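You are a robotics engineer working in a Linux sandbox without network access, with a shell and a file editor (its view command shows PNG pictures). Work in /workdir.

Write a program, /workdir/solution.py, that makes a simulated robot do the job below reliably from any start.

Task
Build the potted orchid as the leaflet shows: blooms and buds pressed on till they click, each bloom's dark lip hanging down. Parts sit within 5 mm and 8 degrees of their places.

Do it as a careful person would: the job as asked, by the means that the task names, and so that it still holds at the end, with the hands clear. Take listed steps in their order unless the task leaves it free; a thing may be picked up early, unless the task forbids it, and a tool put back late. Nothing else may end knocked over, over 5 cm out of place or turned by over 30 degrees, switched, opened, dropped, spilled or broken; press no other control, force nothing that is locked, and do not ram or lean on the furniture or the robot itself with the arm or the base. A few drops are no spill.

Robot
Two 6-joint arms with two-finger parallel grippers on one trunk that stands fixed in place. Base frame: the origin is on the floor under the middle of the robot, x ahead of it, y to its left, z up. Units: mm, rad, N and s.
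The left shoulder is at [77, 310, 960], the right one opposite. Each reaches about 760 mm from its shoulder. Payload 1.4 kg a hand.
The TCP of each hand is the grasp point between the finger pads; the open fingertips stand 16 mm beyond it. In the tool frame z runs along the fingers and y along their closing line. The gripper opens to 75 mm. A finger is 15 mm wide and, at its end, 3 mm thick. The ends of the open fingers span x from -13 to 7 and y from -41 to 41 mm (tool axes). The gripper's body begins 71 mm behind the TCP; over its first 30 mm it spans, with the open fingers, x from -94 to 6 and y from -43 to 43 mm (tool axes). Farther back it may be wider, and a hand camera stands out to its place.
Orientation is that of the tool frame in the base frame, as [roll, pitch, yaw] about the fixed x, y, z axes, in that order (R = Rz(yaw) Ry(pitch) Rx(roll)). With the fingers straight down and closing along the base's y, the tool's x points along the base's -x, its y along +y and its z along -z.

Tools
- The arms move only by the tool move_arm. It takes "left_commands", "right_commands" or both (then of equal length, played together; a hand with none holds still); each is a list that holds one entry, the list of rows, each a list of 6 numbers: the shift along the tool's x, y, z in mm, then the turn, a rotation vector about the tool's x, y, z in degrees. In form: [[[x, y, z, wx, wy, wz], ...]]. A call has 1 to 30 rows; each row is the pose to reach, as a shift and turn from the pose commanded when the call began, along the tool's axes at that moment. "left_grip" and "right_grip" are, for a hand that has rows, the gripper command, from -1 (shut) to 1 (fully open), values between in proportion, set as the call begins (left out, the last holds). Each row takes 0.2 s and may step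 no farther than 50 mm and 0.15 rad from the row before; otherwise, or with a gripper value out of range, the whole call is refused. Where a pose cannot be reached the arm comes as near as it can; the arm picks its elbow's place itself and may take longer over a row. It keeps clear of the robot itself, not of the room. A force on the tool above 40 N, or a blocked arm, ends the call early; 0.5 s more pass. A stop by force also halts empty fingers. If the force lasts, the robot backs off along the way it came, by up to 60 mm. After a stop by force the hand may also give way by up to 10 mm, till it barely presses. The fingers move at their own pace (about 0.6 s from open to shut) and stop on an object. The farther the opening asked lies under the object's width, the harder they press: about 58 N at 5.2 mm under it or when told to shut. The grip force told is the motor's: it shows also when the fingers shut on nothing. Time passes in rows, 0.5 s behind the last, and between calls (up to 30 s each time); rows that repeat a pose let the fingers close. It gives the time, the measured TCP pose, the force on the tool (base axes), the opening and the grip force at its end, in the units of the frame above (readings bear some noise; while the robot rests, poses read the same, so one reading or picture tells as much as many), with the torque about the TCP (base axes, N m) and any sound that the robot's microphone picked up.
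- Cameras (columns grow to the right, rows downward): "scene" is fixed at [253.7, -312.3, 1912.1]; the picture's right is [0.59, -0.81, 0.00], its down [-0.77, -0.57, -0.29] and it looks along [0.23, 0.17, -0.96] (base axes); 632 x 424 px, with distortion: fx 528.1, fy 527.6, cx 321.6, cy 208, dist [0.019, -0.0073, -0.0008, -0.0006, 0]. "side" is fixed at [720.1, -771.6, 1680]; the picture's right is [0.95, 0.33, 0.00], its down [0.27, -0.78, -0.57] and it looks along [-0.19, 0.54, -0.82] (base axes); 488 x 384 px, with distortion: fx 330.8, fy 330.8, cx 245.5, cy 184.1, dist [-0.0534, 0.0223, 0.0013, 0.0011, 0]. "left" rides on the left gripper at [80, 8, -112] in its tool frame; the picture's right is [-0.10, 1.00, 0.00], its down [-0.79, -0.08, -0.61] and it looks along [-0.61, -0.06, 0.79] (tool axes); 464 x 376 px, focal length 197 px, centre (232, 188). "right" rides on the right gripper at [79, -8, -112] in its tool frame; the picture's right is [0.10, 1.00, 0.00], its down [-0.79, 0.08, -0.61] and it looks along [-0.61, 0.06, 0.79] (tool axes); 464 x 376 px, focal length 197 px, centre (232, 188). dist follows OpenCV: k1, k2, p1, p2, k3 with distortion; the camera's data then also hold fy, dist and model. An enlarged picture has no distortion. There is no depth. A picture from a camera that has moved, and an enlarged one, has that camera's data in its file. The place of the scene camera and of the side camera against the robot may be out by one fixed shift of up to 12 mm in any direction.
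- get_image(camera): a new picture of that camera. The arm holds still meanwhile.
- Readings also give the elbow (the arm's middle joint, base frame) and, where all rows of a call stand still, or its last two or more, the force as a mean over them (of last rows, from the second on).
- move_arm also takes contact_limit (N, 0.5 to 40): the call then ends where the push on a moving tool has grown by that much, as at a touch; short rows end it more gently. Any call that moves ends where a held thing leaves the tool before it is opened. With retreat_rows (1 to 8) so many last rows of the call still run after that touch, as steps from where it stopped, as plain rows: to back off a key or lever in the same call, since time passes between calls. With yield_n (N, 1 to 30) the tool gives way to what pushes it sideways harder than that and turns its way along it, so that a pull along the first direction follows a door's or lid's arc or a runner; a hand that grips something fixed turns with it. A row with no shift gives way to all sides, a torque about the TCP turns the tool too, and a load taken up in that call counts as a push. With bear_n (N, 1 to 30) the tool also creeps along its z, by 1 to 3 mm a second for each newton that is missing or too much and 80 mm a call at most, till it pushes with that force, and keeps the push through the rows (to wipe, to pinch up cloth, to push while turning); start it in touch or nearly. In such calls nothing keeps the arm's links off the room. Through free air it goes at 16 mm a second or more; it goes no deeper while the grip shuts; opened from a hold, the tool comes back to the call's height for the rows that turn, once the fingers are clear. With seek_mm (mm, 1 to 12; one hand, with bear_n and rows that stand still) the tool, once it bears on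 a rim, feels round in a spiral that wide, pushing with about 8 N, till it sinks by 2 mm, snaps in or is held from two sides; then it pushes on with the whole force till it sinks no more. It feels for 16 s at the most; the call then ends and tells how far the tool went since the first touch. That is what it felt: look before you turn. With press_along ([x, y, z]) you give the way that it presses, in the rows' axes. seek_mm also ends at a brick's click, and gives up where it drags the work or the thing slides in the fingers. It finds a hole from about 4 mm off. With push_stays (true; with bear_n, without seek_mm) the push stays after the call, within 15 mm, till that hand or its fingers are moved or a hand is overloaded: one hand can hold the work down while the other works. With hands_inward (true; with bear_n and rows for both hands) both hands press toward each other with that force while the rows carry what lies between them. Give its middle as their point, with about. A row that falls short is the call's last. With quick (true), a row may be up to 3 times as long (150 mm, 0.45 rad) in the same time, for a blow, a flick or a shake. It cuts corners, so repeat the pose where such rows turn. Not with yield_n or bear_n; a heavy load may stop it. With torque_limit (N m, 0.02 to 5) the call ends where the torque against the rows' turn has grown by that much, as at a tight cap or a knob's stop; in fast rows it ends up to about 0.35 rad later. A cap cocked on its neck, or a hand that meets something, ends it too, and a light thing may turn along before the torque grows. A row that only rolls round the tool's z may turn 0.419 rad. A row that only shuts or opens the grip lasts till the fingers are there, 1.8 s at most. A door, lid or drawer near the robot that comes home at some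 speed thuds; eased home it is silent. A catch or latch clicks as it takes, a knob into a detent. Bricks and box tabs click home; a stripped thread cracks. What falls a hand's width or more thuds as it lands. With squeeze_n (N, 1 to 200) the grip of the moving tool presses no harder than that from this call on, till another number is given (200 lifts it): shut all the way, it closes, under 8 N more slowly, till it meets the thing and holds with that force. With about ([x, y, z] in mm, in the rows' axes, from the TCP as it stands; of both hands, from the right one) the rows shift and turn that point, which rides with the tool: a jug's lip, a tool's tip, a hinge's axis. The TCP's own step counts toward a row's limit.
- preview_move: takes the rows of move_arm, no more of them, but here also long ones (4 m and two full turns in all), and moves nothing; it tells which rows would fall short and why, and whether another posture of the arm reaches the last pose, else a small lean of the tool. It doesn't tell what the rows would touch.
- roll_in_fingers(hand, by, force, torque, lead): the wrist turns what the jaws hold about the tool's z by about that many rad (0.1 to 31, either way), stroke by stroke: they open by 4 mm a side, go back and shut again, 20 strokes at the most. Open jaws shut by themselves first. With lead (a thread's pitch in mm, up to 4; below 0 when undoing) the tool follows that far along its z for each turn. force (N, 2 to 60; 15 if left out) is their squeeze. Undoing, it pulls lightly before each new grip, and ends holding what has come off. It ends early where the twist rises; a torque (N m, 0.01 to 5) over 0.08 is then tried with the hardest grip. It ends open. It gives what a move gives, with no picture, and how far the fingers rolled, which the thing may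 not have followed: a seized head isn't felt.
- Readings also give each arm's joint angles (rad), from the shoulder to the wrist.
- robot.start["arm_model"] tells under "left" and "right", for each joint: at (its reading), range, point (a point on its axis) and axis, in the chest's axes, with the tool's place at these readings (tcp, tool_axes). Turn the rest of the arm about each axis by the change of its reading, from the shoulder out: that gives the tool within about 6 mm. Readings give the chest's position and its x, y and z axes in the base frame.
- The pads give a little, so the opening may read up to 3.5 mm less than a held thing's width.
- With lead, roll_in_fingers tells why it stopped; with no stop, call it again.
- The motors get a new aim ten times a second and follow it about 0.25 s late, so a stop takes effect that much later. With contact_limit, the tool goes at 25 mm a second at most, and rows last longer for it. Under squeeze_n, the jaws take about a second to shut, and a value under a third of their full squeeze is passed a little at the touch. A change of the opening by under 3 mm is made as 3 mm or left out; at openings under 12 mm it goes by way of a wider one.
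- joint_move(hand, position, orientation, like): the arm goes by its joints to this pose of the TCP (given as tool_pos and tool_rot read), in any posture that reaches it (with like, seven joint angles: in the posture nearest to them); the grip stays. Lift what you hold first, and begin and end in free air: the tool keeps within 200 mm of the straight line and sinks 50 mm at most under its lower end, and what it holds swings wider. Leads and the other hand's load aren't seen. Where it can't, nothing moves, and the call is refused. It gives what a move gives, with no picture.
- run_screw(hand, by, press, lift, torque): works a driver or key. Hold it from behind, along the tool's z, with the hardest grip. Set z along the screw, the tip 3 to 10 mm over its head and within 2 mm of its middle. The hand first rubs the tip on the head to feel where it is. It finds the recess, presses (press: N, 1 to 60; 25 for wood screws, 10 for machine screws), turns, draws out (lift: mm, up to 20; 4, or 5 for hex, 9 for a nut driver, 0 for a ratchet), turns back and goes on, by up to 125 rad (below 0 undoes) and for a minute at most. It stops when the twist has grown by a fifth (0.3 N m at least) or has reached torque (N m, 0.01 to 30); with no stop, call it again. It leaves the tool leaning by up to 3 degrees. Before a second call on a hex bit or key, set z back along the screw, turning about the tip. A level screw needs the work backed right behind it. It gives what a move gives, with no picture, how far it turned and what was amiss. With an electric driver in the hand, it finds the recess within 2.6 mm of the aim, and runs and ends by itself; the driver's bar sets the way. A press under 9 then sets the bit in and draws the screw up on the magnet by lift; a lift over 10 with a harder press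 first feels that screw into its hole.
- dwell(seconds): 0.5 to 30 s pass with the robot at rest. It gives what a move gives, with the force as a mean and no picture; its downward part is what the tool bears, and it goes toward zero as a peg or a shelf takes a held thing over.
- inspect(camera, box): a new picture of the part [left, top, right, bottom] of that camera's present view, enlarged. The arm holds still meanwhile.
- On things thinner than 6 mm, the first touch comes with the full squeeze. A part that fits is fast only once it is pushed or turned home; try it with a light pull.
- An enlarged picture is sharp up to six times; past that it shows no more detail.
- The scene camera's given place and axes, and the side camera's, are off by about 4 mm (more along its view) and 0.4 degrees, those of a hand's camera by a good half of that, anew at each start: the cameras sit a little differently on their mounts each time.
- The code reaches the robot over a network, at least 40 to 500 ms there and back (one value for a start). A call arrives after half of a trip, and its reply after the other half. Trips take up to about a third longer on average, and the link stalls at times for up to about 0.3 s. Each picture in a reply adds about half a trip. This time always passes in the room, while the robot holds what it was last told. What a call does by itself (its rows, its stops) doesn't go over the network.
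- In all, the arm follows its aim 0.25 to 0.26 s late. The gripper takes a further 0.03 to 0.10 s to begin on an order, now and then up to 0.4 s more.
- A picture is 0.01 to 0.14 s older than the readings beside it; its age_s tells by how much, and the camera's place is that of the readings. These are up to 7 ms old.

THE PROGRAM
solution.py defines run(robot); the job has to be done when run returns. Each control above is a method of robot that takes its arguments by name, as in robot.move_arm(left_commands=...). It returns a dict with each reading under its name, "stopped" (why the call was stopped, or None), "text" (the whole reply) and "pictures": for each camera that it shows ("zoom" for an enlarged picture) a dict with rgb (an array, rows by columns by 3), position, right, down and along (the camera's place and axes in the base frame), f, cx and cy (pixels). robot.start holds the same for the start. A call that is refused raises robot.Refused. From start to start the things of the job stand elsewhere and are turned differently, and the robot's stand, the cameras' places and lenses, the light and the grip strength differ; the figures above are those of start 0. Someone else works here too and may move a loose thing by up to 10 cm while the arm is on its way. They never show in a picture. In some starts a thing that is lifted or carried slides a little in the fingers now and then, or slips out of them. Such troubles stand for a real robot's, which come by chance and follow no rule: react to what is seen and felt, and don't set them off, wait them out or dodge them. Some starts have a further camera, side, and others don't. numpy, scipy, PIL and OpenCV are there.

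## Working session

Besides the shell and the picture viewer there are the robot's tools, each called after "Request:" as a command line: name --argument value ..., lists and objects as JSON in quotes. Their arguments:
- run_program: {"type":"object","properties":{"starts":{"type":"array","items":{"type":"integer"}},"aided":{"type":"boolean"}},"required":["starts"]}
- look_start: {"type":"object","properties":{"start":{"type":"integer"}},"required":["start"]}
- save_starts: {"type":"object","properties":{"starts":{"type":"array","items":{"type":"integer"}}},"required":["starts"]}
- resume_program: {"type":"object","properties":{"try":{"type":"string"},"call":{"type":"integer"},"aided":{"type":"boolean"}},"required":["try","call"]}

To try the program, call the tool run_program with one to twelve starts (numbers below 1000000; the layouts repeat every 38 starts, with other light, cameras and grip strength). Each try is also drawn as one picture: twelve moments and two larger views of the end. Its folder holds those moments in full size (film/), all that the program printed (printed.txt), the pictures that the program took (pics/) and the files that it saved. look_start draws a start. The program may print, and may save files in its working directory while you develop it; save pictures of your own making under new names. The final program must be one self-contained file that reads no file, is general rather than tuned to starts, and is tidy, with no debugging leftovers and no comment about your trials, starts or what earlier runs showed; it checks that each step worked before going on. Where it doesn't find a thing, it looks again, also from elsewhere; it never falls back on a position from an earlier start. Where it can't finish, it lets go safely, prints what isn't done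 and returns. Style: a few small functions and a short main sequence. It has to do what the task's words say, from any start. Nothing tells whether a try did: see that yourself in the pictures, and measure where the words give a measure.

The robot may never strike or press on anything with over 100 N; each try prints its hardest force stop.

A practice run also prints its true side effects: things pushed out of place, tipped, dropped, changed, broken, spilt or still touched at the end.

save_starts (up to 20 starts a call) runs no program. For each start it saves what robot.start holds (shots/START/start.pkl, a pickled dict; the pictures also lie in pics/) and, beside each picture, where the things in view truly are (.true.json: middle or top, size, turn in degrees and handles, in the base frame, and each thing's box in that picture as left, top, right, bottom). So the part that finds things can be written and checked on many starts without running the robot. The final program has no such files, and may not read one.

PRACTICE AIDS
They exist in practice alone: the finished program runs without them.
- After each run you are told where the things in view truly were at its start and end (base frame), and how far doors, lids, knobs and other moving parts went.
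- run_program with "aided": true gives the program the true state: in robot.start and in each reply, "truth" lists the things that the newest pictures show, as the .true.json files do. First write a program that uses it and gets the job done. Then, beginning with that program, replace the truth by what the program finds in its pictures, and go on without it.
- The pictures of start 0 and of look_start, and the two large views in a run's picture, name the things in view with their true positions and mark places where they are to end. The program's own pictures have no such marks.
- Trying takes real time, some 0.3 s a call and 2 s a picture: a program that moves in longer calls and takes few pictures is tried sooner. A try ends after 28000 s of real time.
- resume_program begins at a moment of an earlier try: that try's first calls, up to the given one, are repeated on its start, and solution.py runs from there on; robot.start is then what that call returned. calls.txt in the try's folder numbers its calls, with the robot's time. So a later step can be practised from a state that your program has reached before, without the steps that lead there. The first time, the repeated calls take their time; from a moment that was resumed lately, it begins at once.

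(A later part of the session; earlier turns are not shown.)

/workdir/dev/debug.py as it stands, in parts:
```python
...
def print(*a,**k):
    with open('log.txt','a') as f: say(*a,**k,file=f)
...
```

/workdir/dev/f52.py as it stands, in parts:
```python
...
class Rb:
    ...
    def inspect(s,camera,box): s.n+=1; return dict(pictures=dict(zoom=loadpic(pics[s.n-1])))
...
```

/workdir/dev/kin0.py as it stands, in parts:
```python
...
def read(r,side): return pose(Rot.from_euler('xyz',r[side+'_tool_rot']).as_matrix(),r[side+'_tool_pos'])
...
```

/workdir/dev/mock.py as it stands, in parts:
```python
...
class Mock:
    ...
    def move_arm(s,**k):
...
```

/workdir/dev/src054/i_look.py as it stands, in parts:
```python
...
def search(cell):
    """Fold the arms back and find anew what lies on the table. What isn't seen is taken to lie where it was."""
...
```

```bash
cd /workdir; cat > dev/budstats.py <<'EOF'
import glob,re
for f in sorted(glob.glob('runs/04[6-9]*/log.txt')+glob.glob('runs/05[0-3]*/log.txt')):
    L=open(f).read().split('\n')
    for i,l in enumerate(L):
        if re.search(r'\] grasp \w+ bud',l):
            blk=L[i:i+12]; g=lambda p:next((x.split('] ',1)[1] for x in blk if p in x and '] ' in x),'')
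            e=g('enter'); 
            print(f[5:17],re.search(r'@(\[.*\])',l).group(1),'|',re.sub(r'.*miss ','',e).split(' F')[0],'|',g('shut').split('width')[-1],'|',g('take').split('thing')[-1],'|',g('locate')[7:] if g('take') else g('TROUBLE'))
EOF
python dev/budstats.py | tr -s ' ' | cut -c1-210
```

```text
047_start28/ [ 510 -544 753] | [-0.1 -0.2 0.6] 0.3deg | 14.4 | [ 8.7 -0.4 24.5] z [-0.5 0.01 -0.87] y [0. 1. 0.] tilt 51 | True bud 0.87 [ 0.9 -0.2 0.9 -0.4 -0.8 -0. ]
047_start28/ [400 394 750] | [-5. -2.8 2.7] 3.2deg | | | TROUBLE the fingers missed a bud
047_start28/ [400 395 750] | [-4.6 -1.7 0.8] 1.1deg | | | TROUBLE the left arm fell short: stopped in row 1 (left hand): the force on the tool passed its limit at 72 N (the readings are from after the stop); th
047_start28/ [399 398 750] | [-2. -0.8 1.7] 1.6deg | 14.4 | [ 9.1 -5.9 17.6] z [-0.56 0.13 -0.82] y [ 0.25 0.97 -0.02] tilt 45 | True bud 0.87 [ 1.4 -0.2 -3.1 0.1 1.8 -0. ]
047_start63/ [317 372 763] | [-0.2 -0.6 0.4] 0.2deg | 14.3 | [ 9.4 0.3 23.3] z [-0.87 0. -0.5 ] y [ 0. -1. -0.] tilt 21 | True bud 0.91 [ 0.3 0.6 -1.3 2.2 0.7 -0.1]
047_start63/ [383 351 761] | [-2.2 -0.4 1.5] 0.8deg | 14.3 | [ 8. -6.2 19.9] z [-0.92 -0.02 -0.39] y [-0.02 1. 0.01] tilt 12 | True bud 0.84 [ -0.6 2.2 0. 8.1 0.5 -18.7]
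047_start63/ [ 280 -233 754] | [-0. -1. 0.9] 0.2deg | 14.3 | [10.3 0. 16.2] z [-0.91 0. 0.41] y [-0. -1. 0.] tilt 35 | True bud 0.91 [-1.4 -0.7 -0.9 -2.5 -1.8 0. ]
047_start63/ [437 496 754] | [-0.4 -0.5 1.4] 0.6deg | 14.3 | [ 9.7 -2.7 21.3] z [-0.92 0.24 -0.3 ] y [-0.25 -0.97 0. ] tilt 14 | True bud 0.91 [ 0.8 -0.1 -0.7 0.1 -2.6 0.1]
047_start64/ [520 451 750] | [ 3.1 -0.2 0.8] 0.3deg | 14.7 | [ 8.7 -6.1 21.6] z [-0.87 -0.01 -0.5 ] y [ 0.01 -1. 0. ] tilt 20 | True bud 0.87 [ 0.4 2.7 -2.8 8.9 -0.3 -0.2]
047_start64/ [475 208 756] | [ 0.5 -1. -0.3] 0.2deg | 14.4 | [ 8.1 1.3 20.7] z [-0.74 0. -0.67] y [0. 1. 0.] tilt 31 | True bud 0.56 [-0.8 -0.6 1. -1.8 0.3 0.2]
047_start64/ [ 521 -610 749] | [ 1.7 -1.3 2.3] 0.3deg | 14.4 | [ 7.3 1.5 24. ] z [-0.59 0. -0.81] y [0. 1. 0.] tilt 45 | True bud 0.84 [ 0.2 -0.1 1.6 0. -1.1 -0.2]
047_start64/ [448 217 757] | [ 0.6 0.4 -0.1] 0.2deg | 14.1 | [ 5.5 -0.2 26.5] z [-0.41 0. -0.91] y [0. 1. 0.] tilt 55 | True bud 0.57 [-2.2 -0.1 -0.1 -0.2 -0.2 -0.3]
047_start65/ [ 422 -480 754] | [ 0.4 -0.2 0.1] 0.3deg | 0.0 | | TROUBLE the fingers missed a bud
047_start65/ [338 520 749] | [0.5 0.7 0.6] 0.3deg | 14.4 | [10.5 2.6 16.9] z [-0.94 -0.25 0.21] y [ 0.26 -0.97 0. ] tilt 26 | True bud 0.85 [-1.7 -0.3 -0.5 0.5 0.4 -0. ]
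047_start65/ [ 402 -138 756] | [3. 1.7 3.2] 0.7deg | 14.4 | [ 9.6 -0.3 23.9] z [-0.56 -0.16 -0.81] y [-0.27 0.96 -0. ] tilt 46 | True bud 0.78 [-1.5 -0.6 0.8 0.3 -0.7 -0.1]
047_start65/ [ 414 -498 753] | [-0.8 0.8 1.9] 0.4deg | 14.4 | [ 8.5 4. 18.2] z [-0.91 0.02 -0.4 ] y [0.02 1. 0.01] tilt 15 | True bud 0.78 [ 0.5 -0.9 -0.3 -1.6 0.7 0.5]
048_start29/ [271 182 753] | [-0.2 1.1 -0.9] 0.5deg | 14.6 | [ 7.1 0.8 16.8] z [-0.99 0. -0.11] y [ 0. 1. -0.] tilt 4 | True bud 0.84 [-0.5 -0.4 0.6 -2. 0. 0.3]
048_start29/ [395 412 754] | [-1.6 -0.1 2.3] 0.7deg | 14.6 | [ 8.1 0.1 21.5] z [-0.74 0.01 -0.67] y [-0.01 1. 0.01] tilt 30 | True bud 0.84 [ 0.5 0.2 0.4 -0.2 -1.4 -0. ]
048_start29/ [373 146 759] | [ 1.1 -0.1 2.5] 0.9deg | 14.8 | [ 8.1 5.7 19.4] z [-0.66 0.02 -0.75] y [0.02 1. 0.02] tilt 37 | True bud 0.49 [ 1.6 0. 1.6 -0.2 -0.2 -0.2]
048_start29/ [ 264 -512 750] | [0.3 1.1 0.7] 0.5deg | 14.4 | [ 8.7 -0.9 14.9] z [-0.81 -0.01 0.59] y [ 0.01 -1. 0. ] tilt 46 | True bud 0.89 [ 0.3 1.6 -0.5 4.9 -0.8 0.4]
048_start29/ [365 157 759] | [ 2.6 -1.1 2.8] 0.9deg | 14.6 | [ 8.4 3.4 17.4] z [-0.58 0. -0.82] y [-0.01 1. 0.01] tilt 43 | True bud 0.46 [ 0.6 0.2 -0.7 -0.7 -1. -0.1]
048_start31/ [393 462 751] | [-1.8 -1.8 -0.2] 0.4deg | 14.4 | [ 6.7 -3.8 18.5] z [-0.92 -0.01 -0.4 ] y [-0.01 1. -0. ] tilt 13 | True bud 0.71 [-0.1 1.5 0.2 2.8 1.7 0.1]
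048_start31/ [ 611 -571 754] | [7.9 0.3 5.4] 1.3deg | | | TROUBLE the fingers missed a bud
048_start31/ [ 616 -572 753] | [ 2.7 -2.9 5.3] 0.6deg | | | TROUBLE the fingers missed a bud
048_start32/ [408 257 761] | [ 0.3 -0.8 1.1] 0.3deg | 14.4 | [ 7.7 0.2 26.2] z [-0.41 -0. -0.91] y [-0.01 1. 0. ] tilt 56 | True bud 0.45 [-0.1 0.1 -1.1 -0.1 -0.9 -0.1]
048_start32/ [ 472 -420 758] | [0.6 0.7 0.9] 0.4deg | 14.4 | [ 6.8 3. 25.4] z [-0.48 -0.13 -0.87] y [-0.25 0.97 -0. ] tilt 52 | True bud 0.49 [-3.1 -1. 0.4 -0.2 0.6 -0.1]
048_start32/ [ 552 -555 755] | [-0.1 1.3 -0.4] 0.4deg | 14.4 | [ 9.1 -1.3 21.4] z [-0.99 0.01 0.11] y [-0.01 -1. 0. ] tilt 16 | True bud 0.74 [ 2.1 -2.2 0.2 -7.2 -4.6 0.1]
048_start32/ [ 435 -333 756] | [-0.8 -0. 0.5] 0.6deg | 14.4 | [ 9.2 0.8 19.3] z [-0.92 0. -0.4 ] y [ 0. 1. -0.] tilt 13 | True bud 0.83 [-1.2 -0.2 -0.7 -0.4 2.7 -0.3]
048_start32/ [ 445 -496 748] | [-0.4 -0.8 0.5] 0.3deg | 14.4 | [ 9.9 -2.6 17.2] z [-0.99 -0.01 -0.1 ] y [-0.01 1. 0. ] tilt 5 | True bud 0.77 [ 1. 0. 0.2 -0.1 -1.2 -0.3]
048_start32/ [ 468 -442 757] | [0.1 0.8 0.2] 0.2deg | 14.6 | [ 8.9 -1.5 18.8] z [-0.88 0.24 -0.4 ] y [0.26 0.97 0. ] tilt 16 | True bud 0.84 [-0.5 -0.3 -1.2 -0.3 2.7 -0.4]
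048_start32/ [ 474 -341 757] | [0.5 0.3 1.9] 0.6deg | 8.8 | [11.3 -0.2 6.1] z [-0.99 -0. -0.11] y [-0. 1. 0.01] tilt 4 | True bud 0.84 [-1.8 -0. 3.3 0.4 -3.1 -0.5]
048_start32/ [ 444 -339 757] | [-0.4 0.2 0.9] 0.1deg | 14.4 | [11.3 -1.4 19.2] z [-0.92 0.25 -0.31] y [ 0.27 0.96 -0. ] tilt 14 | True bud 0.82 [-1.2 -0.3 -0.7 -0.7 3.8 0. ]
048_start32/ [ 542 -334 753] | [ 1.5 -1. 6.2] 0.5deg | | | TROUBLE the fingers missed a bud
048_start32/ [ 547 -331 755] | [-0.9 1.1 1.1] 0.4deg | 14.6 | [11.6 -4.8 21.4] z [-0.92 -0.01 -0.4 ] y [-0.02 1. 0.01] tilt 14 | True bud 0.86 [ 2.7 1.8 -1.7 5.9 2.3 -18.7]
049_start33/ [417 360 765] | [-0.1 0.5 0.7] 0.4deg | 14.3 | [-7.2 0.7 25.6] z [ 0.81 0.01 -0.58] y [-0. 1. 0.01] tilt 53 | True bud 0.90 [ 0.7 0.1 -0.9 -0. -0.7 -0.1]
049_start33/ [ 457 -279 763] | [-0.2 -0.1 0.7] 0.2deg | 14.5 | [ 5. -2.2 24.9] z [-0.49 0.13 -0.86] y [ 0.26 0.97 -0. ] tilt 30 | True bud 0.51 [ 2.9 -0.7 0.4 -0.4 -0.7 0.3]
049_start33/ [ 383 -483 750] | [-2.9 3. -1.4] 0.8deg | 14.5 | [ 8.5 -2.5 10.4] z [-0.81 -0. 0.58] y [ 0.01 -1. 0. ] tilt 46 | True bud 0.89 [-2.5 1.3 -2.4 4.6 -0.2 0.5]
049_start33/ [454 154 757] | [0.8 0.1 0.2] 0.2deg | 14.3 | [11.5 0.4 20.3] z [-0.94 0.26 -0.2 ] y [-0.27 -0.96 -0.01] tilt 12 | True bud 0.91 [ 0.4 -0.3 -2.4 -0.9 -1.8 0.2]
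049_start34/ [357 313 750] | [-0.5 -0.6 0.4] 0.3deg | 14.3 | [ 9.5 0.4 22.9] z [-0.67 0. -0.75] y [ 0.01 1. -0. ] tilt 37 | True bud 0.87 [-0.1 0.2 0.2 0.3 -2. 0.2]
049_start34/ [ 431 -224 756] | [-0.1 0.3 0.3] 0.1deg | 14.3 | [ 5.4 2.4 24.7] z [-0.4 0. -0.92] y [0. 1. 0.] tilt 52 | True bud 0.55 [-0.8 -0. 1. 0.2 0.1 0. ]
049_start34/ [ 398 -492 751] | [-2.2 1.2 1.6] 0.6deg | 14.3 | [ 9.9 -2.4 21.1] z [-0.95 0.25 -0.21] y [-0.26 -0.97 -0. ] tilt 20 | True bud 0.91 [ 1.1 0.3 -0.1 0.8 -3.4 -0.1]
049_start34/ [ 426 -207 757] | [-0.3 0.4 0.6] 0.5deg | 14.3 | [10.2 -0.3 12.6] z [-0.95 0. 0.32] y [ 0. 1. -0.] tilt 29 | True bud 0.88 [-1. 0.5 0.5 1.7 0.7 0. ]
049_start34/ [ 434 -245 758] | [ 0.5 -2. 1.6] 0.2deg | 14.3 | [ 9. -2.2 24.5] z [-0.48 0.12 -0.87] y [ 0.26 0.97 -0.01] tilt 50 | True bud 0.73 [-0.8 0.5 1.1 0.4 0.6 -0. ]
049_start35/ [309 339 760] | [ 1.1 -0.1 0.1] 0.2deg | 14.4 | [ 9.5 1. 17.7] z [-0.95 0. -0.31] y [0. 1. 0.] tilt 8 | True bud 0.82 [-0.1 0.2 -1.6 0.3 -0.1 -0.4]
049_start35/ [ 364 -430 759] | [-0.3 -0.1 -0.2] 0.2deg | 14.4 | [ 7.3 -0.3 25. ] z [-0.59 -0. -0.81] y [-0. 1. -0.] tilt 44 | True bud 0.47 [ 0.1 0.1 0.1 -0.1 0.5 0.1]
049_start35/ [525 339 751] | [ 0.1 0. -0. ] 0.3deg | 14.8 | [10.3 -0.5 20.7] z [-0.81 -0.01 -0.59] y [-0. 1. -0.01] tilt 45 | True bud 0.71 [-0.9 -0.7 0.8 -1.5 4. 0.1]
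049_start35/ [495 373 749] | [-0.3 1. 0.9] 1.2deg | 14.4 | [ 8.2 -0.9 26. ] z [-0.59 -0. -0.81] y [-0.02 1. 0.01] tilt 43 | True bud 0.85 [ 0.9 0. 1.3 -0. -0.9 -0. ]
049_start36/ [411 556 752] | [ 0.4 -0.8 0.8] 0.3deg | 14.3 | [ 9.9 3.1 16. ] z [-0.96 -0.25 0.1 ] y [ 0.25 -0.97 0. ] tilt 19 | True bud 0.87 [-0.3 -0.7 0.2 -2.1 0.2 -0. ]
049_start36/ [ 418 -115 748] | [-0.6 -0.7 1. ] 0.4deg | 14.3 | [12.6 -0.2 18. ] z [-0.94 -0.26 -0.21] y [-0.27 0.96 -0. ] tilt 17 | True bud 0.81 [ 0.1 1.3 0.1 4.7 -1.9 -0. ]
049_start36/ [ 450 -366 754] | [ 0.3 -1.1 0.3] 0.3deg | 14.3 | [ 7.7 -1.1 25. ] z [-0.49 0. -0.87] y [0. 1. 0.] tilt 49 | False bud 0.39 [ 0. 0. 0. -0. -0. 0.]
049_start36/ [ 598 -438 747] | [-1.7 -1.1 -0.4] 0.2deg | 14.3 | [11.1 -0. 17.9] z [-0.98 -0.01 0.21] y [ 0.01 -1. 0. ] tilt 24 | True bud 0.84 [ 1.1 -0.1 0.9 0.1 -1.6 0.2]
049_start36/ [ 448 -380 756] | [ 0.9 -1.6 -0.5] 0.3deg | 14.3 | [ 7.5 -0.8 19.3] z [-0.95 -0. -0.3 ] y [-0. 1. -0.] tilt 6 | True bud 0.87 [-0.6 0.2 -0.7 0.8 -0.5 -0.2]
050_start37/ [ 536 -138 748] | [-0.4 0.7 0.1] 0.3deg | 14.5 | [ 9.9 0.4 22.4] z [-0.67 0.01 -0.75] y [0. 1. 0.01] tilt 38 | True bud 0.84 [ 1.3 -0.2 0.2 -0.6 -2.3 -0.1]
050_start37/ [485 176 756] | [-0.4 0.3 0. ] 0.2deg | 14.3 | [ 7.4 0.2 26.4] z [-0.5 0. -0.86] y [-0. 1. 0.] tilt 49 | False bud 0.41 [ 0. 0. 0. -0. 0. -0.]
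050_start37/ [366 400 750] | [0.7 0.1 1.1] 0.2deg | 14.3 | [10.5 -2.7 20.9] z [-0.94 0.26 -0.21] y [-0.26 -0.97 -0. ] tilt 17 | True bud 0.91 [ 0.6 -0.4 -0.8 -1. -1.4 -0.1]
050_start68/ [437 494 749] | [-0.6 -1.4 1. ] 0.6deg | 14.3 | [ 9.7 -2.1 24.2] z [-0.86 -0.01 -0.51] y [ 0.01 -1. 0.01] tilt 22 | True bud 0.87 [ 0.6 1.7 -2.7 5.7 1.7 -0. ]
050_start73/ [288 342 758] | [-0.7 -0.4 0.2] 0.3deg | 13.9 | [ 9.4 -0.6 18.9] z [-0.91 0. -0.41] y [ 0. 1. -0.] tilt 14 | True bud 0.78 [-0.3 0. -0.5 -0.1 -0.3 -0.2]
050_start73/ [ 345 -426 759] | [-0.3 0.6 -0.2] 0.3deg | 14.3 | [ 8.8 -0.5 18.1] z [-0.98 0. -0.21] y [0. 1. 0.] tilt 3 | True bud 0.89 [-0.7 0.3 0.4 0.4 -0.3 0.2]
050_start74/ [407 563 748] | [ 0.4 -0.7 1. ] 0.2deg | 14.6 | [11.3 -0.2 17.5] z [-1. -0. -0.] y [ 0. -1. 0.] tilt 11 | True bud 0.89 [-0.6 -0.4 -1.2 -0.9 0.5 0.1]
050_start74/ [380 338 757] | [-0.8 0.2 -1.5] 0.3deg | 14.4 | [ 7.7 0.8 17.6] z [-0.95 0. -0.31] y [0. 1. 0.] tilt 8 | True bud 0.77 [-0.4 -0.4 -0.4 -1.7 -1. -0.2]
050_start74/ [ 592 -432 750] | [0.9 1.5 2.2] 0.6deg | 14.6 | [12.1 -2.4 19.8] z [-0.94 -0.27 0.21] y [ 0.27 -0.96 -0.01] tilt 28 | True bud 0.82 [ 1.2 1.4 2.3 4.7 -4.7 -0.1]
050_start74/ [ 436 -324 758] | [-0.2 0.1 0.5] 0.4deg | 14.2 | [ 9.2 -0.5 17. ] z [-0.98 -0. -0.21] y [-0. 1. -0.] tilt 3 | True bud 0.86 [ 0.1 0.4 -0.8 1.1 0.1 0.1]
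051_start106 [432 481 749] | [2.4 0.3 0.1] 0.2deg | 14.3 | [ 8.2 -5. 24.8] z [-0.81 -0.01 -0.59] y [ 0.01 -1. 0.01] tilt 27 | True bud 0.92 [ 0.9 2.1 -2.5 7.7 0.1 0.3]
051_start39/ [454 364 758] | [-0.2 -0.4 0.9] 0.2deg | 14.2 | [ 9.2 -0.7 16.6] z [-0.99 -0. -0.11] y [-0. 1. -0.] tilt 6 | True bud 0.81 [-1. 1.2 0.4 3.4 0.7 -0.2]
051_start39/ [488 162 757] | [0.5 1.4 1.9] 0.3deg | 14.2 | [ 9.3 0.8 25.2] z [-0.5 0. -0.87] y [-0. 1. 0.] tilt 48 | True bud 0.71 [-2.2 -0. 1.7 -0. 1.8 0.2]
051_start39/ [ 511 -522 755] | [5.5 1.3 2.8] 1.2deg | | | TROUBLE the fingers missed a bud
051_start39/ [ 511 -523 754] | [-1. -0. -0.5] 0.3deg | 14.4 | [11.2 -0.2 19.4] z [-0.86 -0.01 -0.5 ] y [-0.01 1. -0.01] tilt 20 | True bud 0.88 [ 0. 0.2 -1.4 1. 0.5 0.2]
051_start42/ [317 219 750] | [-0.7 -0.1 -0.7] 0.4deg | 14.4 | [ 8.2 2.1 18.3] z [-0.95 0. -0.31] y [ 0. 1. -0.] tilt 9 | True bud 0.80 [-0.7 -1. -0. -3.3 0.4 -0.2]
051_start42/ [420 368 756] | [-0.3 -0.5 0.2] 0.2deg | 14.4 | [ 9.8 -0.3 23. ] z [-0.81 -0. -0.59] y [-0. 1. -0.] tilt 26 | True bud 0.86 [ 0.7 -0.1 -0.2 -0.2 -1.2 -0.2]
051_start42/ [ 453 -471 749] | [-0.2 0.4 -0.1] 0.3deg | 14.4 | [ 7.3 -2.4 25. ] z [-0.5 -0. -0.86] y [-0. 1. -0.] tilt 49 | True bud 0.84 [-0. -0.1 1.4 -0.1 0.7 -0. ]
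051_start42/ [469 205 749] | [-3.9 -1.7 2.5] 2.1deg | 0.0 | | TROUBLE the fingers missed a bud
051_start42/ [518 201 749] | [ 1.3 0.3 -0.2] 0.7deg | 14.4 | [ 8.3 0.3 16.6] z [-0.98 -0. -0.21] y [-0. 1. -0.] tilt 7 | True bud 0.80 [-0.4 0.6 -0.8 1.6 0.1 -0.1]
051_start42/ [493 469 751] | [-0.3 -1.3 -0.3] 0.5deg | 14.4 | [ 8.7 -1.5 22. ] z [-0.91 -0.01 -0.4 ] y [ 0.01 -1. -0. ] tilt 14 | True bud 0.89 [-0.8 -0.1 -1.1 0. -0.6 0. ]
051_start45/ [328 324 759] | [-0.3 0.6 1.1] 0.7deg | 14.4 | [ 9.6 4.8 21.7] z [-0.84 -0.21 -0.5 ] y [-0.25 0.97 0.01] tilt 25 | True bud 0.84 [ 0.8 -3.7 -2.5 -13. 2.9 16.6]
051_start45/ [264 -67 750] | [0.9 0.2 0.1] 0.3deg | 14.4 | [ 8.2 -1.1 17.4] z [-0.99 -0. -0.1 ] y [-0. 1. 0.] tilt 4 | True bud 0.82 [ 0.2 0.4 1.2 1.5 -2.5 -0.2]
051_start45/ [413 77 749] | [-1. 0.7 0.7] 0.3deg | 14.4 | [ 8. 0. 23.8] z [-0.5 0. -0.87] y [-0. 1. 0.] tilt 51 | True bud 0.80 [ 1.4 0.1 0.3 -0.2 0.1 -0.1]
051_start45/ [ 474 -319 762] | [1.7 0.3 1.7] 0.4deg | 26.3 | [-12.1 0.4 15.8] z [ 0.99 -0.11 0.01] y [-0.01 0.01 1. ] tilt 28 | True bud 0.86 [ 1.3 2.1 0.2 0.5 0.8 -0. ]
051_start45/ [405 22 944] | [ 0.9 -0.2 0.1] 0.6deg | 16.3 | [ 8.3 2.1 23.7] z [-0.78 -0.22 -0.58] y [ 0.27 -0.96 0. ] tilt 79 | False bud 0.00 [-0. 0. 0. -0. 0. -0.]
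051_start45/ [372 156 750] | [ 0.1 -0.4 -0.6] 0.1deg | 14.4 | [ 8.1 -1.7 17.6] z [-0.98 -0. -0.2 ] y [-0. 1. 0.] tilt 2 | True bud 0.78 [ 0.9 0.6 0.4 1.6 -0.6 -0.1]
051_start45/ [398 -10 749] | [ 0.7 -0.7 0.7] 0.2deg | 14.4 | [ 9.8 0.7 19.9] z [-0.74 0.01 -0.67] y [0.01 1. 0. ] tilt 32 | True bud 0.88 [-0.5 -0.4 0.4 -0.6 1.3 0.2]
051_start47/ [280 422 754] | [-0.9 0.6 -0.1] 0.2deg | 14.4 | [ 7.9 -0.7 21.5] z [-0.86 -0. -0.5 ] y [ 0. -1. 0.] tilt 22 | True bud 0.89 [-1.3 0.3 -1.9 1.3 -0.4 -0.2]
051_start47/ [391 428 751] | [-1.8 0.4 -0.9] 0.3deg | 14.4 | [ 7.7 -1.1 20.8] z [-0.92 0. -0.4 ] y [-0. 1. 0.] tilt 13 | True bud 0.78 [-1.1 0.5 0.6 1.2 -1. 0. ]
051_start47/ [ 237 -420 749] | [-0.9 1.2 0.5] 0.4deg | 14.0 | [ 9.5 -0.2 23.9] z [-0.75 0. -0.67] y [0. 1. 0.] tilt 33 | True bud 0.87 [-0.2 -0.1 0.1 0.1 0.8 -0.1]
051_start47/ [400 177 750] | [0.3 0.9 0.1] 0.1deg | 14.4 | [ 9.8 -1.7 19.5] z [-0.94 0.26 -0.21] y [-0.26 -0.97 -0. ] tilt 14 | True bud 0.91 [-0.7 -0.4 -0.7 -2.3 -1.6 -0.1]
051_start48/ [439 427 749] | [-0.4 -0.7 -0.5] 0.2deg | 14.6 | [ 8.2 0.4 17.1] z [-0.95 0.01 -0.31] y [0.01 1. 0. ] tilt 7 | True bud 0.75 [ 0.1 0.1 -0.6 -0.2 -0.9 -0. ]
051_start48/ [ 261 -316 750] | [ 1.5 1.4 -0.2] 0.3deg | 14.6 | [ 9.2 -1.9 16.2] z [-0.98 -0. -0.21] y [ 0. 1. -0.] tilt 2 | True bud 0.85 [ 0.4 0.2 -0.7 0.3 -1.4 0.1]
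051_start53/ [ 441 -330 752] | [-0.5 -0.3 0.5] 0.4deg | 14.3 | [ 7.9 -0.1 26.4] z [-0.5 -0. -0.86] y [ 0. 1. -0.01] tilt 49 | True bud 0.65 [-0.8 -0. -0.2 0.2 0. 0. ]
051_start53/ [413 514 755] | [-0.5 0.6 1.1] 0.2deg | 14.3 | [ 9.6 -4.2 21.9] z [-0.92 0.24 -0.31] y [-0.25 -0.97 -0.01] tilt 15 | True bud 0.91 [ 0.6 1. -0.9 3.2 -1.6 0.1]
051_start56/ [338 394 757] | [-1.8 0.5 -0.7] 0.4deg | 14.4 | [ 8.2 0.5 20.6] z [-0.92 0. -0.4 ] y [0. 1. 0.] tilt 10 | True bud 0.81 [-0.6 -0.9 -0.7 -2.3 0.2 0.1]
051_start56/ [ 278 -365 751] | [-0.2 0.3 -0.3] 0.3deg | 14.4 | [ 9.1 -0.1 17.1] z [-0.99 0. -0.1 ] y [-0. 1. 0.] tilt 5 | True bud 0.83 [-1.5 0.1 1.3 0.4 -0.6 -0.2]
052_start144 [424 480 750] | [-2.8 -1.7 -0. ] 0.7deg | 14.0 | [ 7.8 4. 26.7] z [-0.59 0.01 -0.81] y [ 0.02 1. -0. ] tilt 44 | True bud 0.84 [ 1. 0.2 0.8 -0. 0. 0. ]
052_start76/ [385 163 750] | [-1.2 -0.1 -0.2] 0.2deg | 14.3 | [ 9. -0.5 23.4] z [-0.59 -0. -0.81] y [-0. 1. -0.] tilt 44 | True bud 0.87 [ 0.7 -0.2 1.7 -0. -0.3 0.4]
052_start76/ [ 494 -515 751] | [-0.7 -1.5 -0.6] 0.1deg | 14.3 | [ 6.8 -1.5 25.6] z [-0.5 -0. -0.87] y [ 0. 1. -0.] tilt 50 | True bud 0.86 [-0.5 -0.2 1. 0.1 1. 0.1]
052_start76/ [495 139 755] | [ 1.9 -0.3 -0.5] 0.2deg | 14.3 | [10.9 -2.3 17.3] z [-0.95 -0.01 -0.31] y [-0.01 1. -0. ] tilt 9 | True bud 0.78 [ 0.1 1. -0. 2.4 1.3 0. ]
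052_start76/ [505 211 754] | [ 2. -0.7 1.9] 0.5deg | 14.3 | [ 7. -1.3 20.5] z [-0.49 -0. -0.87] y [-0. 1. -0.] tilt 51 | True bud 0.55 [ 0.2 0.1 0.9 0.2 -1.2 0.3]
052_start78/ [ 267 -173 749] | [-0. -0.4 0.6] 0.4deg | 14.5 | [ 8.4 -0.2 18.4] z [-1. 0.01 -0.1 ] y [ 0.01 1. -0.01] tilt 7 | True bud 0.88 [-0.3 0.4 0.5 1.1 -0.4 -0.3]
052_start78/ [271 434 749] | [-0.5 -1.1 -1.1] 0.2deg | 14.5 | [ 9.3 -1. 11. ] z [-0.95 -0.01 0.31] y [-0.01 1. 0. ] tilt 28 | True bud 0.86 [-0.8 0.6 -0.6 1.3 0.8 -0.1]
052_start78/ [364 361 755] | [2.5 1. 0.7] 0.7deg | 14.5 | [ 9.7 1.3 16.5] z [-0.91 0.01 -0.41] y [0.01 1. 0. ] tilt 13 | True bud 0.83 [-0.2 -0.1 -0.4 -0.8 -0.6 0.1]
052_start78/ [ 392 -310 757] | [-0.7 -1.4 0.1] 0.3deg | 14.6 | [11.2 -1.5 18. ] z [-0.98 -0. -0.21] y [-0. 1. 0.] tilt 8 | True bud 0.81 [-0.4 0.3 0.7 0.9 -0.3 -0.1]
052_start79/ [399 237 757] | [ 0.1 -1. 0.2] 0.3deg | 14.6 | [12.2 -1.8 17.8] z [-0.91 -0.01 -0.41] y [-0.01 1. -0. ] tilt 14 | True bud 0.78 [ 1.7 1.1 -1.3 3.2 1.4 0.1]
052_start79/ [ 334 -385 748] | [-1.2 -0.4 -0.2] 0.2deg | 14.6 | [ 9.5 -0.9 12.6] z [-0.86 -0. 0.5 ] y [ 0. -1. 0.] tilt 41 | True bud 0.87 [-1.4 0.2 0.2 0.7 -2.6 0. ]
052_start79/ [430 120 751] | [0.1 0.7 0.4] 0.3deg | 14.6 | [ 8.6 -0.3 23.4] z [-0.91 -0. -0.4 ] y [ 0. -1. -0.] tilt 14 | True bud 0.92 [-0.9 0.3 -0.4 1. -0.3 0. ]
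052_start80/ [319 223 750] | [-0.2 0.1 -0.6] 0.2deg | 14.2 | [ 8.2 0.9 19.1] z [-0.91 0. -0.41] y [0. 1. 0.] tilt 14 | True bud 0.82 [-0.5 0.2 0.7 0.2 -1.4 0.1]
052_start80/ [ 452 -467 754] | [-0.7 -0.8 0.8] 0.3deg | 14.2 | [ 9.7 -0.2 18.6] z [-0.98 -0. -0.2 ] y [-0. 1. -0.01] tilt 2 | True bud 0.82 [-1.2 0.3 0.4 0.9 0.6 -0.1]
052_start81/ [ 231 -384 754] | [-0.9 0.2 0.5] 0.1deg | 14.4 | [10.4 -0.7 17.5] z [-0.96 0.26 -0.1 ] y [ 0.26 0.97 -0. ] tilt 17 | True bud 0.87 [-0.5 -1. -0.5 -3.2 0.2 -0.1]
052_start81/ [357 124 748] | [-0.6 0.2 0.6] 0.3deg | 14.4 | [10.2 0.4 18.6] z [-0.86 0.01 -0.5 ] y [0. 1. 0.01] tilt 19 | True bud 0.87 [-0.7 -0.4 -1.1 -0.9 0.5 -0.1]
052_start81/ [309 533 756] | [ 0.5 0.9 -0.2] 0.2deg | 14.4 | [10.5 0.8 12.6] z [-0.98 0. 0.21] y [0. 1. 0.] tilt 23 | True bud 0.83 [-0.7 -0.3 0.5 -0.6 -0.1 -0.2]
052_start81/ [340 48 749] | [ 0.6 -0.7 0.3] 0.4deg | 14.4 | [10.2 -1.5 17. ] z [-0.95 -0. -0.31] y [-0. 1. -0.] tilt 8 | True bud 0.81 [ 0.2 0.2 -0.5 0.8 -0. 0. ]
052_start82/ [492 427 749] | [ 0.3 -0.4 0.1] 0.4deg | 14.3 | [11.6 1. 17.8] z [-0.95 0. -0.31] y [0. 1. 0.] tilt 9 | True bud 0.76 [-0.1 -0. -0.9 -0.1 -0.8 -0.3]
052_start82/ [ 309 -313 749] | [-0.6 -0.7 0.7] 0.2deg | 14.3 | [ 9.6 0.8 19.9] z [-0.98 0. -0.21] y [-0. -1. -0.] tilt 4 | True bud 0.91 [-0.9 -0.2 -0.4 -1. -1.5 -0.1]
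052_start82/ [ 427 -376 756] | [-0.5 -0.5 0.9] 0.4deg | 14.3 | [ 9.4 0.7 18.7] z [-0.95 -0. -0.3 ] y [-0. 1. -0.] tilt 7 | True bud 0.81 [-1. -0.1 -0.4 -0.4 -0.6 0.1]
052_start84/ [ 404 -466 756] | [ 2.2 -0.5 1.8] 0.7deg | 14.4 | [ 9.7 0.1 23.8] z [-0.49 0. -0.87] y [0. 1. 0.] tilt 46 | True bud 0.63 [ 0.5 -0.1 2.3 -0.3 1.7 -0.3]
052_start84/ [571 107 987] | [-0.2 -0. 0.4] 0.4deg | 2.2 | | TROUBLE the fingers missed a bud
052_start84/ [367 421 750] | [ 1.1 -0.3 0.7] 0.4deg | 14.4 | [ 8.6 -0.6 21.9] z [-0.91 -0. -0.41] y [ 0. -1. 0.01] tilt 16 | True bud 0.91 [-0.7 -0.1 -1.1 -0.4 -0.6 0.2]
052_start84/ [406 274 755] | [-0.8 -0.1 -0.9] 0.6deg | 14.4 | [ 9. 0.6 22.8] z [-0.75 -0. -0.67] y [-0. 1. -0.] tilt 31 | True bud 0.69 [-0.8 -0.3 -0.2 -2.4 1. -0. ]
052_start84/ [596 264 757] | [-1.3 -0.3 -0.3] 0.5deg | 14.4 | [11.4 0.2 18.5] z [-0.98 -0.01 0.21] y [ 0.01 -1. -0. ] tilt 23 | True bud 0.85 [ 0.4 0.2 1. 0.9 -0.3 0.3]
052_start84/ [429 438 748] | [-0.4 -0.5 -0.3] 0.4deg | 14.4 | [ 5.9 -1.5 24.1] z [-0.58 0. -0.81] y [-0. 1. 0.] tilt 45 | True bud 0.76 [-1.3 0.1 0. -0. 0.3 -0.6]
052_start84/ [414 339 755] | [-0. 0.4 0.4] 0.3deg | 14.4 | [ 9.4 -2.6 24.3] z [-0.49 -0.01 -0.87] y [-0.01 1. -0. ] tilt 50 | True bud 0.66 [-0.3 0.1 1. 0. 0.6 -0.1]
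052_start87/ [ 437 -389 750] | [ 0.2 -0.9 2.8] 0.6deg | 14.4 | [ 9.9 -3.3 26.7] z [-0.47 0.12 -0.87] y [ 0.26 0.97 -0. ] tilt 50 | True bud 0.85 [-0.6 0.1 1.4 0.5 1.6 0.2]
052_start87/ [396 439 756] | [-0.9 0. 0.8] 0.3deg | 14.4 | [ 6.5 -0.5 23. ] z [-0.58 0. -0.81] y [0. 1. 0.] tilt 44 | True bud 0.44 [-0.7 0.1 -0.3 -0.1 0. 0.2]
052_start88/ [299 385 754] | [ 0.4 -0.2 0.4] 0.3deg | 14.4 | [ 9.7 -0.2 17.4] z [-0.98 0.01 -0.21] y [0. 1. 0.] tilt 2 | True bud 0.80 [-1.3 -0.1 0.4 -0.5 -1.1 -0.2]
052_start88/ [413 176 748] | [2.3 0.6 2. ] 0.3deg | 14.0 | [ 9. -4. 23.1] z [-0.57 0.15 -0.81] y [ 0.26 0.97 -0. ] tilt 45 | True bud 0.87 [ 0.2 -0.1 0.3 0.2 -0.9 0.2]
052_start88/ [ 396 -341 756] | [ 0.8 -0.8 1.2] 0.3deg | 14.4 | [10.3 -3.1 22.8] z [-0.67 -0. -0.74] y [-0.01 1. 0. ] tilt 36 | True bud 0.72 [ 1.4 3.1 -0.8 11.3 -0.5 -13.5]
052_start88/ [422 147 749] | [ 0.5 -0.4 -0.6] 0.1deg | 14.0 | [ 7.4 -1. 24.1] z [-0.67 -0. -0.74] y [-0. 1. -0.] tilt 37 | True bud 0.85 [-0.3 0.2 -0.6 0.5 -1.8 -0. ]
052_start88/ [ 272 -299 749] | [ 0.1 -1. 0.2] 0.2deg | 14.4 | [ 8.7 0.6 19.1] z [-0.95 -0. -0.3 ] y [-0. 1. -0.] tilt 7 | True bud 0.78 [-0.6 -0.4 -0. -1.4 -0.1 0.1]
052_start89/ [313 342 749] | [-0.4 1.1 1.2] 0.2deg | 14.4 | [ 9.5 0.6 19.8] z [-0.95 0.01 -0.31] y [0. 1. 0.] tilt 8 | True bud 0.79 [ 0.8 0.3 1.2 0.8 -3.1 -0.2]
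052_start89/ [ 283 -261 750] | [-1.4 -0.7 -0.4] 0.2deg | 14.4 | [ 9.3 -3.1 20.7] z [-0.92 0.24 -0.3 ] y [0.25 0.97 0. ] tilt 13 | True bud 0.84 [ 0.1 0.5 0. 1.7 0.1 -0.1]
052_start89/ [395 149 748] | [-0. -0.1 1. ] 0.1deg | 14.4 | [ 5.3 0.3 27.9] z [-0.41 -0. -0.91] y [-0. 1. -0.] tilt 55 | True bud 0.85 [-1.6 -0.2 0.1 -0.1 0.6 0.1]
052_start97/ [ 439 -123 749] | [ 0.9 -2.3 2.9] 0.9deg | 26.2 | [11.7 0.3 17.5] z [-0.87 -0.5 0.02] y [-0.01 -0.01 -1. ] tilt 34 | True bud 0.86 [ 0.6 -2.2 0.4 -2.3 -4.9 0.4]
052_start97/ [489 478 753] | [ 0.1 -0.4 0.2] 0.1deg | 14.5 | [10. -0.2 17.5] z [-0.95 -0. -0.31] y [-0. 1. 0.] tilt 9 | True bud 0.77 [ 0.5 0.5 -0.5 1.3 0.3 -0.1]
052_start97/ [503 193 755] | [3. 2.6 3.3] 0.7deg | 14.5 | [10.7 0.8 22.4] z [-0.56 -0.16 -0.81] y [-0.26 0.97 -0.01] tilt 44 | True bud 0.88 [ 0. -0.1 1.4 -0.3 0.3 0.3]
052_start97/ [521 309 759] | [-0.5 -0.2 0.5] 0.2deg | 14.4 | [ 6.7 -0.1 24.4] z [-0.5 -0. -0.86] y [-0. 1. -0.] tilt 50 | True bud 0.67 [-0.6 0.2 0.2 -0. -0.4 0.4]
052_start97/ [ 520 -317 756] | [-0.3 -0.5 0. ] 0.2deg | 14.2 | [ 8. -2.3 25.8] z [-0.5 -0.01 -0.87] y [-0. 1. -0.01] tilt 49 | True bud 0.66 [-0.6 -0.1 0.7 -0. 0.6 -0.2]
052_start97/ [568 96 748] | [-0.6 -0.7 -0.1] 0.3deg | 14.4 | [ 9.8 -2.7 23.6] z [-0.49 -0.01 -0.87] y [-0. 1. -0.01] tilt 49 | True bud 0.79 [ 3.5 0.1 -0.5 -0.1 -1. 0. ]
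053_start135 [ 433 -123 751] | [1.7 0.9 1.2] 0.8deg | 14.8 | [11. -3.3 20.1] z [-0.98 0.11 0.17] y [ 0.02 -0.77 0.64] tilt 22 | True bud 0.90 [-3. -0.3 -1.8 -5.2 3.9 -2.4]
```

```bash
cd /workdir; cp solution.py dev/solution054.py; cat > dev/x50.py <<'EOF'
import numpy as np
from PIL import Image
from scipy.spatial.transform import Rotation
FORCE=25
def run(robot):
    def tell(tag,r): print(tag,r['left_tool_pos'],r['left_tool_rot'],r['left_width'],r['left_grasp_force'],r['left_contact_force'],r.get('stopped'),[l for l in r['text'].splitlines() if 'heard' in l])
    def pic(tag):
        r=robot.inspect(camera='left',box=[172,130,292,228]); Image.fromarray(r['pictures']['zoom']['rgb']).save(f'x_{tag}.png')
        print(tag,[ (t.get('name'),t.get('middle')) for t in r.get('truth') or [] if 'bud' in str(t.get('name'))])
    s=robot.start; tell('start',s); pic('0')
    R=Rotation.from_euler('xyz',s['left_tool_rot']).as_matrix(); up=R[2]; print('z',R[:,2],'y',R[:,1])
    still=[[[0]*6]]
    tell('shut',robot.move_arm(left_commands=still,left_grip=-1,squeeze_n=FORCE))
    for i in range(2): tell('wait',robot.move_arm(left_commands=still))
    pic('1')
    tell('lift',robot.move_arm(left_commands=[[[*(up*h).tolist(),0,0,0] for h in (0,4.4,8.8,13,17.5,22,26,30.6,35,35)]]))
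    pic('2')
    robot.dwell(seconds=3); r=robot.get_image(camera='left'); Image.fromarray(r['pictures']['left']['rgb']).save('x_3.png')
EOF
cp dev/x50.py solution.py
```

```text
(no output)
```

Request:
resume_program --try "054_start205" --call 1417 --aided true

```text
start 205: the program ran to its end; ended at 2938 s after 9 calls; force stops 0; side effects: none; picture: runs/055_start205/film.png
truly, at the start (base frame, mm): orchid pot middle [649.0, 75.0, 779.0], turned 4.0 degrees; long orchid leaf middle [475.0, 16.0, 770.0], turned 0.0 degrees; long orchid leaf middle [475.0, 152.0, 770.0], turned 0.0 degrees; short orchid leaf middle [455.0, 84.0, 770.0], turned 0.0 degrees; short orchid leaf middle [455.0, -52.0, 770.0], turned 0.0 degrees; tall flower spike middle [527.0, 311.0, 758.0], turned 3.0 degrees; short flower spike middle [691.0, -236.0, 759.0], turned -129.0 degrees; orchid bloom middle [380.0, 217.0, 749.0], turned 105.0 degrees; orchid bloom middle [661.0, -42.0, 749.0], turned -43.0 degrees; orchid bloom middle [380.0, 309.0, 749.0], turned -113.0 degrees; orchid bloom middle [370.0, 452.0, 749.0], turned 105.0 degrees; orchid bloom middle [374.0, 383.0, 749.0], turned 142.0 degrees; orchid bloom middle [535.0, 552.0, 749.0], turned -16.0 degrees; orchid bud middle [402.0, 497.0, 747.0], turned -139.0 degrees; orchid bloom middle [448.0, -143.0, 757.0], turned -96.0 degrees; orchid bloom middle [569.0, -405.0, 749.0], turned 86.0 degrees
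truly, at the end (base frame, mm): orchid pot middle [520.0, -50.0, 779.0], turned 81.0 degrees; long orchid leaf middle [506.0, -139.0, 818.0], turned -99.0 degrees; long orchid leaf middle [534.0, 40.0, 818.0], turned 81.0 degrees; short orchid leaf middle [584.0, -60.0, 819.0], turned -9.0 degrees; short orchid leaf middle [456.0, -40.0, 819.0], turned 171.0 degrees; tall flower spike middle [530.0, 54.0, 897.0], turned -99.0 degrees; short flower spike middle [501.0, -143.0, 882.0], turned -99.0 degrees; orchid bloom middle [526.0, 107.0, 1012.0], turned -99.0 degrees; orchid bloom middle [517.0, 40.0, 936.0], turned -99.0 degrees; orchid bloom middle [515.0, 37.0, 990.0], turned -99.0 degrees; orchid bloom middle [513.0, 6.0, 893.0], turned -99.0 degrees; orchid bloom middle [508.0, -14.0, 943.0], turned -99.0 degrees; orchid bloom middle [523.0, 83.0, 962.0], turned -99.0 degrees; orchid bud middle [368.0, 458.0, 747.0], turned 32.0 degrees; orchid bloom middle [492.0, -140.0, 928.0], turned -99.0 degrees; orchid bloom middle [491.0, -146.0, 982.0], turned -99.0 degrees
start [408.2, 494.9, 758.3] [-2.962, -0.199, -1.707] 30.9 0.6 [-7.6, -3.0, 6.9] None []
0 [('orchid bud', None)]
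z [ 0.15056335 -0.21696295 -0.96449871] y [-0.979599    0.09861315 -0.17510351]
shut [407.8, 496.0, 754.0] [-2.97, -0.189, -1.702] 0.0 30.2 [-0.3, -0.3, 0.3] stopped in row 1 (left hand): the held thing left the tool; the commanded pose is now the measured one []
wait [407.6, 496.3, 754.1] [-2.97, -0.189, -1.702] 0.0 30.2 [-0.5, -1.3, 0.5] None []
wait [407.6, 496.3, 754.1] [-2.97, -0.189, -1.702] 0.0 30.2 [-0.5, -0.4, 0.5] None []
1 [('orchid bud', None)]
lift [401.7, 491.9, 774.2] [-2.995, -0.215, -1.697] 0.0 30.2 [-0.3, 0.5, -4.9] None []
2 [('orchid bud', None)]
```

```bash
cd /workdir; python dev/mont.py dev/around.png 3 1 runs/055_start205/x_0.png runs/055_start205/x_1.png runs/055_start205/x_3.png; sed -n 260,400p dev/src/h_plan.py
```

```text
    giver = carry(np.array([shift(z=-back) for back in (0, 0, 15, 30)]), hand_balls(width + np.array([0, 15, 15, 15])))
    space = Space(cell.table, [], giver.reshape(-1, 4), berth=0)
    total[k] = costs[k] + 1 + (local @ grasps.T[k])[:, 2, 2]
    for back in 0, 20, 40:
        k = k[np.isfinite(total[k])]
        room = space.clearance(carry(local @ grasps.T[k] @ shift(z=-back), hand_balls(grasps.opening[k])), 12, False)
        total[k] += np.where(room > 3, (12 - room) / 12, np.inf)
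    return total


def rank_relays(cell, arm, kind, start, goal):
    """For some grasps, the cost of taking a thing at one station and of handing it over for the other hand to leave at another."""
    grasps, first = grasps_of(kind), rank_grasps(arm, kind, start, wanted=400)
    second, total = rank_grasps(cell.other(arm), kind, goal=goal, wanted=100), np.full(len(first), np.inf)
    for k in some_of(first / 3, 30, cell.rng):
        total[k] = first[k] / 2 + beside_hand(cell, kind, inv(grasps.T[k]), grasps.width[k], second).min()
    return total


def best_grasp(cell, thing, goal, arms=None, relayed=False):
    start, ranking = lying_station(cell, thing, cell.space(without=[thing])), functools.partial(rank_relays, cell) if relayed else rank_grasps
    return cheapest(arms or cell.arms, lambda arm: ranking(arm, thing.kind, start, goal))


def find_meeting(cell, giver, goal):
    """A tool pose in mid-air at which the other hand can take over what a hand holds, and its grasp, which suits a goal."""
    thing, taker, space, grasps = giver.held, cell.other(giver), cell.space(), grasps_of(giver.held.kind)
    costs = beside_hand(cell, thing.kind, thing.local, giver.width, rank_grasps(taker, thing.kind, goal=goal, wanted=300))
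    ks, poses = some_of(2 * costs, 25, cell.rng), np.tile(np.eye(4), (12000, 1, 1))
    poses[:, :3, :3] = Rotation.random(len(poses), cell.rng).as_matrix()
    poses[:, :3, 3] = cell.rng.uniform((cell.table[0, 0] + 80, -300, TABLE + 80), (600, 300, TABLE + 400), (len(poses), 3))
    poses = poses[np.isfinite(strain(giver, poses))]
    cost = costs[ks] + (strain(giver, poses) + poses[:, 2, 3] / 300)[:, None] + strain(taker, poses[:, None] @ thing.local @ grasps.T[ks])
    best = np.argsort(cost.min(1, initial=np.inf))[:400]
    for i in best[space.room(giver, poses[best], giver.width, giver.load, 25) >= 25]:
        if np.isfinite(cost[i]).any():
            k, backs = ks[cost[i].argmin()], np.array([shift(z=-back) for back in (0, 40, 80)])
            coming, giving = poses[i] @ thing.local @ grasps.T[k] @ backs, Space(cell.table, [], giver.balls(giver.joints(poses[i]))[0], berth=0)
            if min(space.room(giver, poses[i] @ backs, giver.width).min(), space.room(taker, coming, grasps.opening[k]).min(),
                   4 * giving.room(taker, coming, grasps.opening[k]).min()) > 11:
                return poses[i], k
    raise Trouble(f"the hands can't pass a {thing.kind} on")


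def resting_places(cell, thing, up, shunned=np.zeros((0, 3))):
    """Poses in which a thing could be laid down that way up, clear of all else and of some shunned points; not on a board's edge."""
    flat = ("leaflet", "pad") if thing.kind in STEMS else ("leaflet", "pad", "board")
    tree = cKDTree(np.concatenate([t.skin for t in cell.things if t is not thing and t.kind not in flat] + [shunned])[:, :2])
    paper = cKDTree(cell.all("leaflet")[0].skin)
    rng, low, high = cell.rng, cell.table[0] + EDGE_ROOM, (700, cell.table[1, 1] - EDGE_ROOM)
    poses = np.array([shift(*rng.uniform(low, high), 0) @ level(up, rng.uniform(0, 360)) @ shift(*-thing.model.middle) for _ in range(8000)])
    points = apply(poses, thing.model.skin(9))
    points[..., 2] += TABLE - points[..., 2].min()
    free, feet = inside(cell.table, points).min(1) > EDGE_ROOM, points[:, points[0, :, 2] < TABLE + 10]
    if thing.kind not in STEMS:
        free &= (ground(cell.things, feet, 7) == ground(cell.things, feet, -7)).all(1)
    free[free] = tree.query(points[free][..., :2], distance_upper_bound=20)[0].min(1) > 18
    free[free] = paper.query(points[free], distance_upper_bound=50)[0].min(1) > 45
    return np.array([settle(thing.kind, T, cell.things) for T in poses[free][:2500]]).reshape(-1, 4, 4)


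def handiness(places, kind, costs, rng):
    """For resting poses of one tilt: how well some arms get there with the grasps that have a finite cost for them (0: not at all)."""
    grasps, total = grasps_of(kind), np.zeros(len(places))
    for arm in costs if len(places) else ():
        which = np.flatnonzero(np.isfinite(costs[arm]))
        balls = carry(places[0] @ grasps.T[which], hand_balls(grasps.opening[which]))
        which = which[(balls[..., 2] - balls[..., 3]).min(1, initial=FAR) > apply(places[0], MODELS[kind].vertices)[:, 2].min() - 2]
        if len(which):
            which = which[some_of(costs[arm][which], 70, rng)]
            total += np.exp(-costs[arm][which] - 2 * strain(arm, places[:, None] @ grasps.T[which])).sum(1)
    return total


def find_stopover(cell, thing, goal, shunned=np.zeros((0, 3)), future=()):
    """A station to lay a thing down at, and the cost of going on to a goal by way of it. future: parts to come.

    If there is none to go on from, it is one where the thing is easy to take: for an arm that suits the goal or, if that arm
    is no use where it lies now, for the other one, which can hand it over; or else for any.
    """
    kind, now, later = thing.kind, cell.space(without=[thing]), cell.space(without=[thing], more=future)
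    start, places = lying_station(cell, thing, now), {}
    onward, anyhow = {arm: rank_grasps(arm, kind, goal=goal, wanted=300) for arm in cell.arms}, dict.fromkeys(cell.arms, grasps_of(kind).cost)
    suited = [arm for arm in cell.arms if np.isfinite(onward[arm]).any()]
    relayed = kind not in FLOWERS and not future and any(easiest([arm], kind, start) < np.inf for arm in suited)
    nearer = {cell.other(arm) if relayed else arm: anyhow[arm] for arm in suited}
    for aim, takers in (goal, onward), (None, nearer), (None, anyhow):
        for up in dict.fromkeys([tuple(LAID[kind]), tuple(min(RESTS[kind], key=lambda up: angle(up, thing.T[2, :3])))]):
            if up not in places:
                poses = resting_places(cell, thing, up, np.concatenate([shunned] + [part.skin for part in future]))
                places[up] = poses, handiness(poses, kind, {arm: rank_grasps(arm, kind, start, wanted=300) for arm in cell.arms}, cell.rng)
            poses, there = places[up]
            score, options = np.minimum(there, 0.3) * np.sqrt(handiness(poses, kind, takers, cell.rng)), []
            for T in poses[some_of(np.where(score > 0, -4 * np.log(score + 1e-30), np.inf), 30, cell.rng)]:
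                if len(options) < 4:
                    stopover = Station(T, LIFT, now)
                    cost = easiest(takers, kind, Station(T, LIFT, later), aim) + easiest(cell.arms, kind, start, stopover) / 2
                    options += [(cost + max(1 - inside(cell.table, T[:3, 3]) / 130, 0), stopover)] if cost < np.inf else []
            if options:
                cost, stopover = min(options, key=lambda option: option[0])
                return cost if aim else 20.0 if takers is nearer else 40.0, stopover
    return np.inf, None


def choose_way(cell, things, goal, detour):
    """One of some things, rather a left one, and its way to a goal: direct, relayed by the other hand, or over a stopover."""
    def best():
        return min(options, key=lambda option: option[0] - option[1].middle[1] / 300)

    kind, options = things[0].kind, [(best_grasp(cell, thing, goal)[0], thing, DIRECT) for thing in things]
    fair = easiest(cell.arms, kind, goal=goal) + detour + 0.5
    if best()[0] > fair:
        options += [(best_grasp(cell, thing, goal, relayed=True)[0], thing, RELAYED) for thing in things if kind not in FLOWERS]
    for thing in sorted(things, key=lambda thing: best_grasp(cell, thing, None)[0] - thing.middle[1] / 300)[:3] if best()[0] > fair else ():
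        cost, stopover = find_stopover(cell, thing, goal)
        options.insert(0, (cost + detour, thing, stopover))
        if best()[0] < fair + 2:
            break
    if best()[0] >= 20:
        options += [(best_grasp(cell, thing, goal, relayed=True)[0], thing, RELAYED) for thing in things if kind in FLOWERS]
    return best()[1:]


def hook_poses(cell, thing):
    """Poses of a leaf with its tang just behind a thing, or a spike's root, and its blade over it, pointing about toward the nearer arm."""
    point = apply(thing.T, STEMS[thing.kind][0]) if thing.kind in STEMS else thing.middle
    height = ground(cell.things, point[None], 12)[0] + (0 if thing.kind in STEMS else afloat(cell, thing) + 4)
    over = frame(Z, cell.nearer(point).kin.points[0] - point, (*point[:2], height)) @ np.array([turn(Z, aside) for aside in (0, 15, -15, 30, -30)])
    return np.array([T @ shift(x[np.abs(y) < 12].min() - 9) for T in over for x, y, _ in [apply(inv(T), thing.skin).T]])


def longest_stroke(cell, arm, hooks, most):
    """The ends of the longest way, up to most, that a held leaf can be drawn along its blade from one of some poses."""
    strokes, space = hooks[:, None] @ np.array([shift(x) for x in range(0, most + 1, 10)]), cell.space()
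    lengths = [np.r_[space.room(arm, stroke @ inv(arm.held.local), arm.width) > 2, False].argmin() for stroke in strokes]
    if max(lengths) < 3:
        raise Trouble("there is no room to rake")
    return strokes[np.argmax(lengths), [0, max(lengths) - 1]]


def find_spare_place(cell, arm):
```

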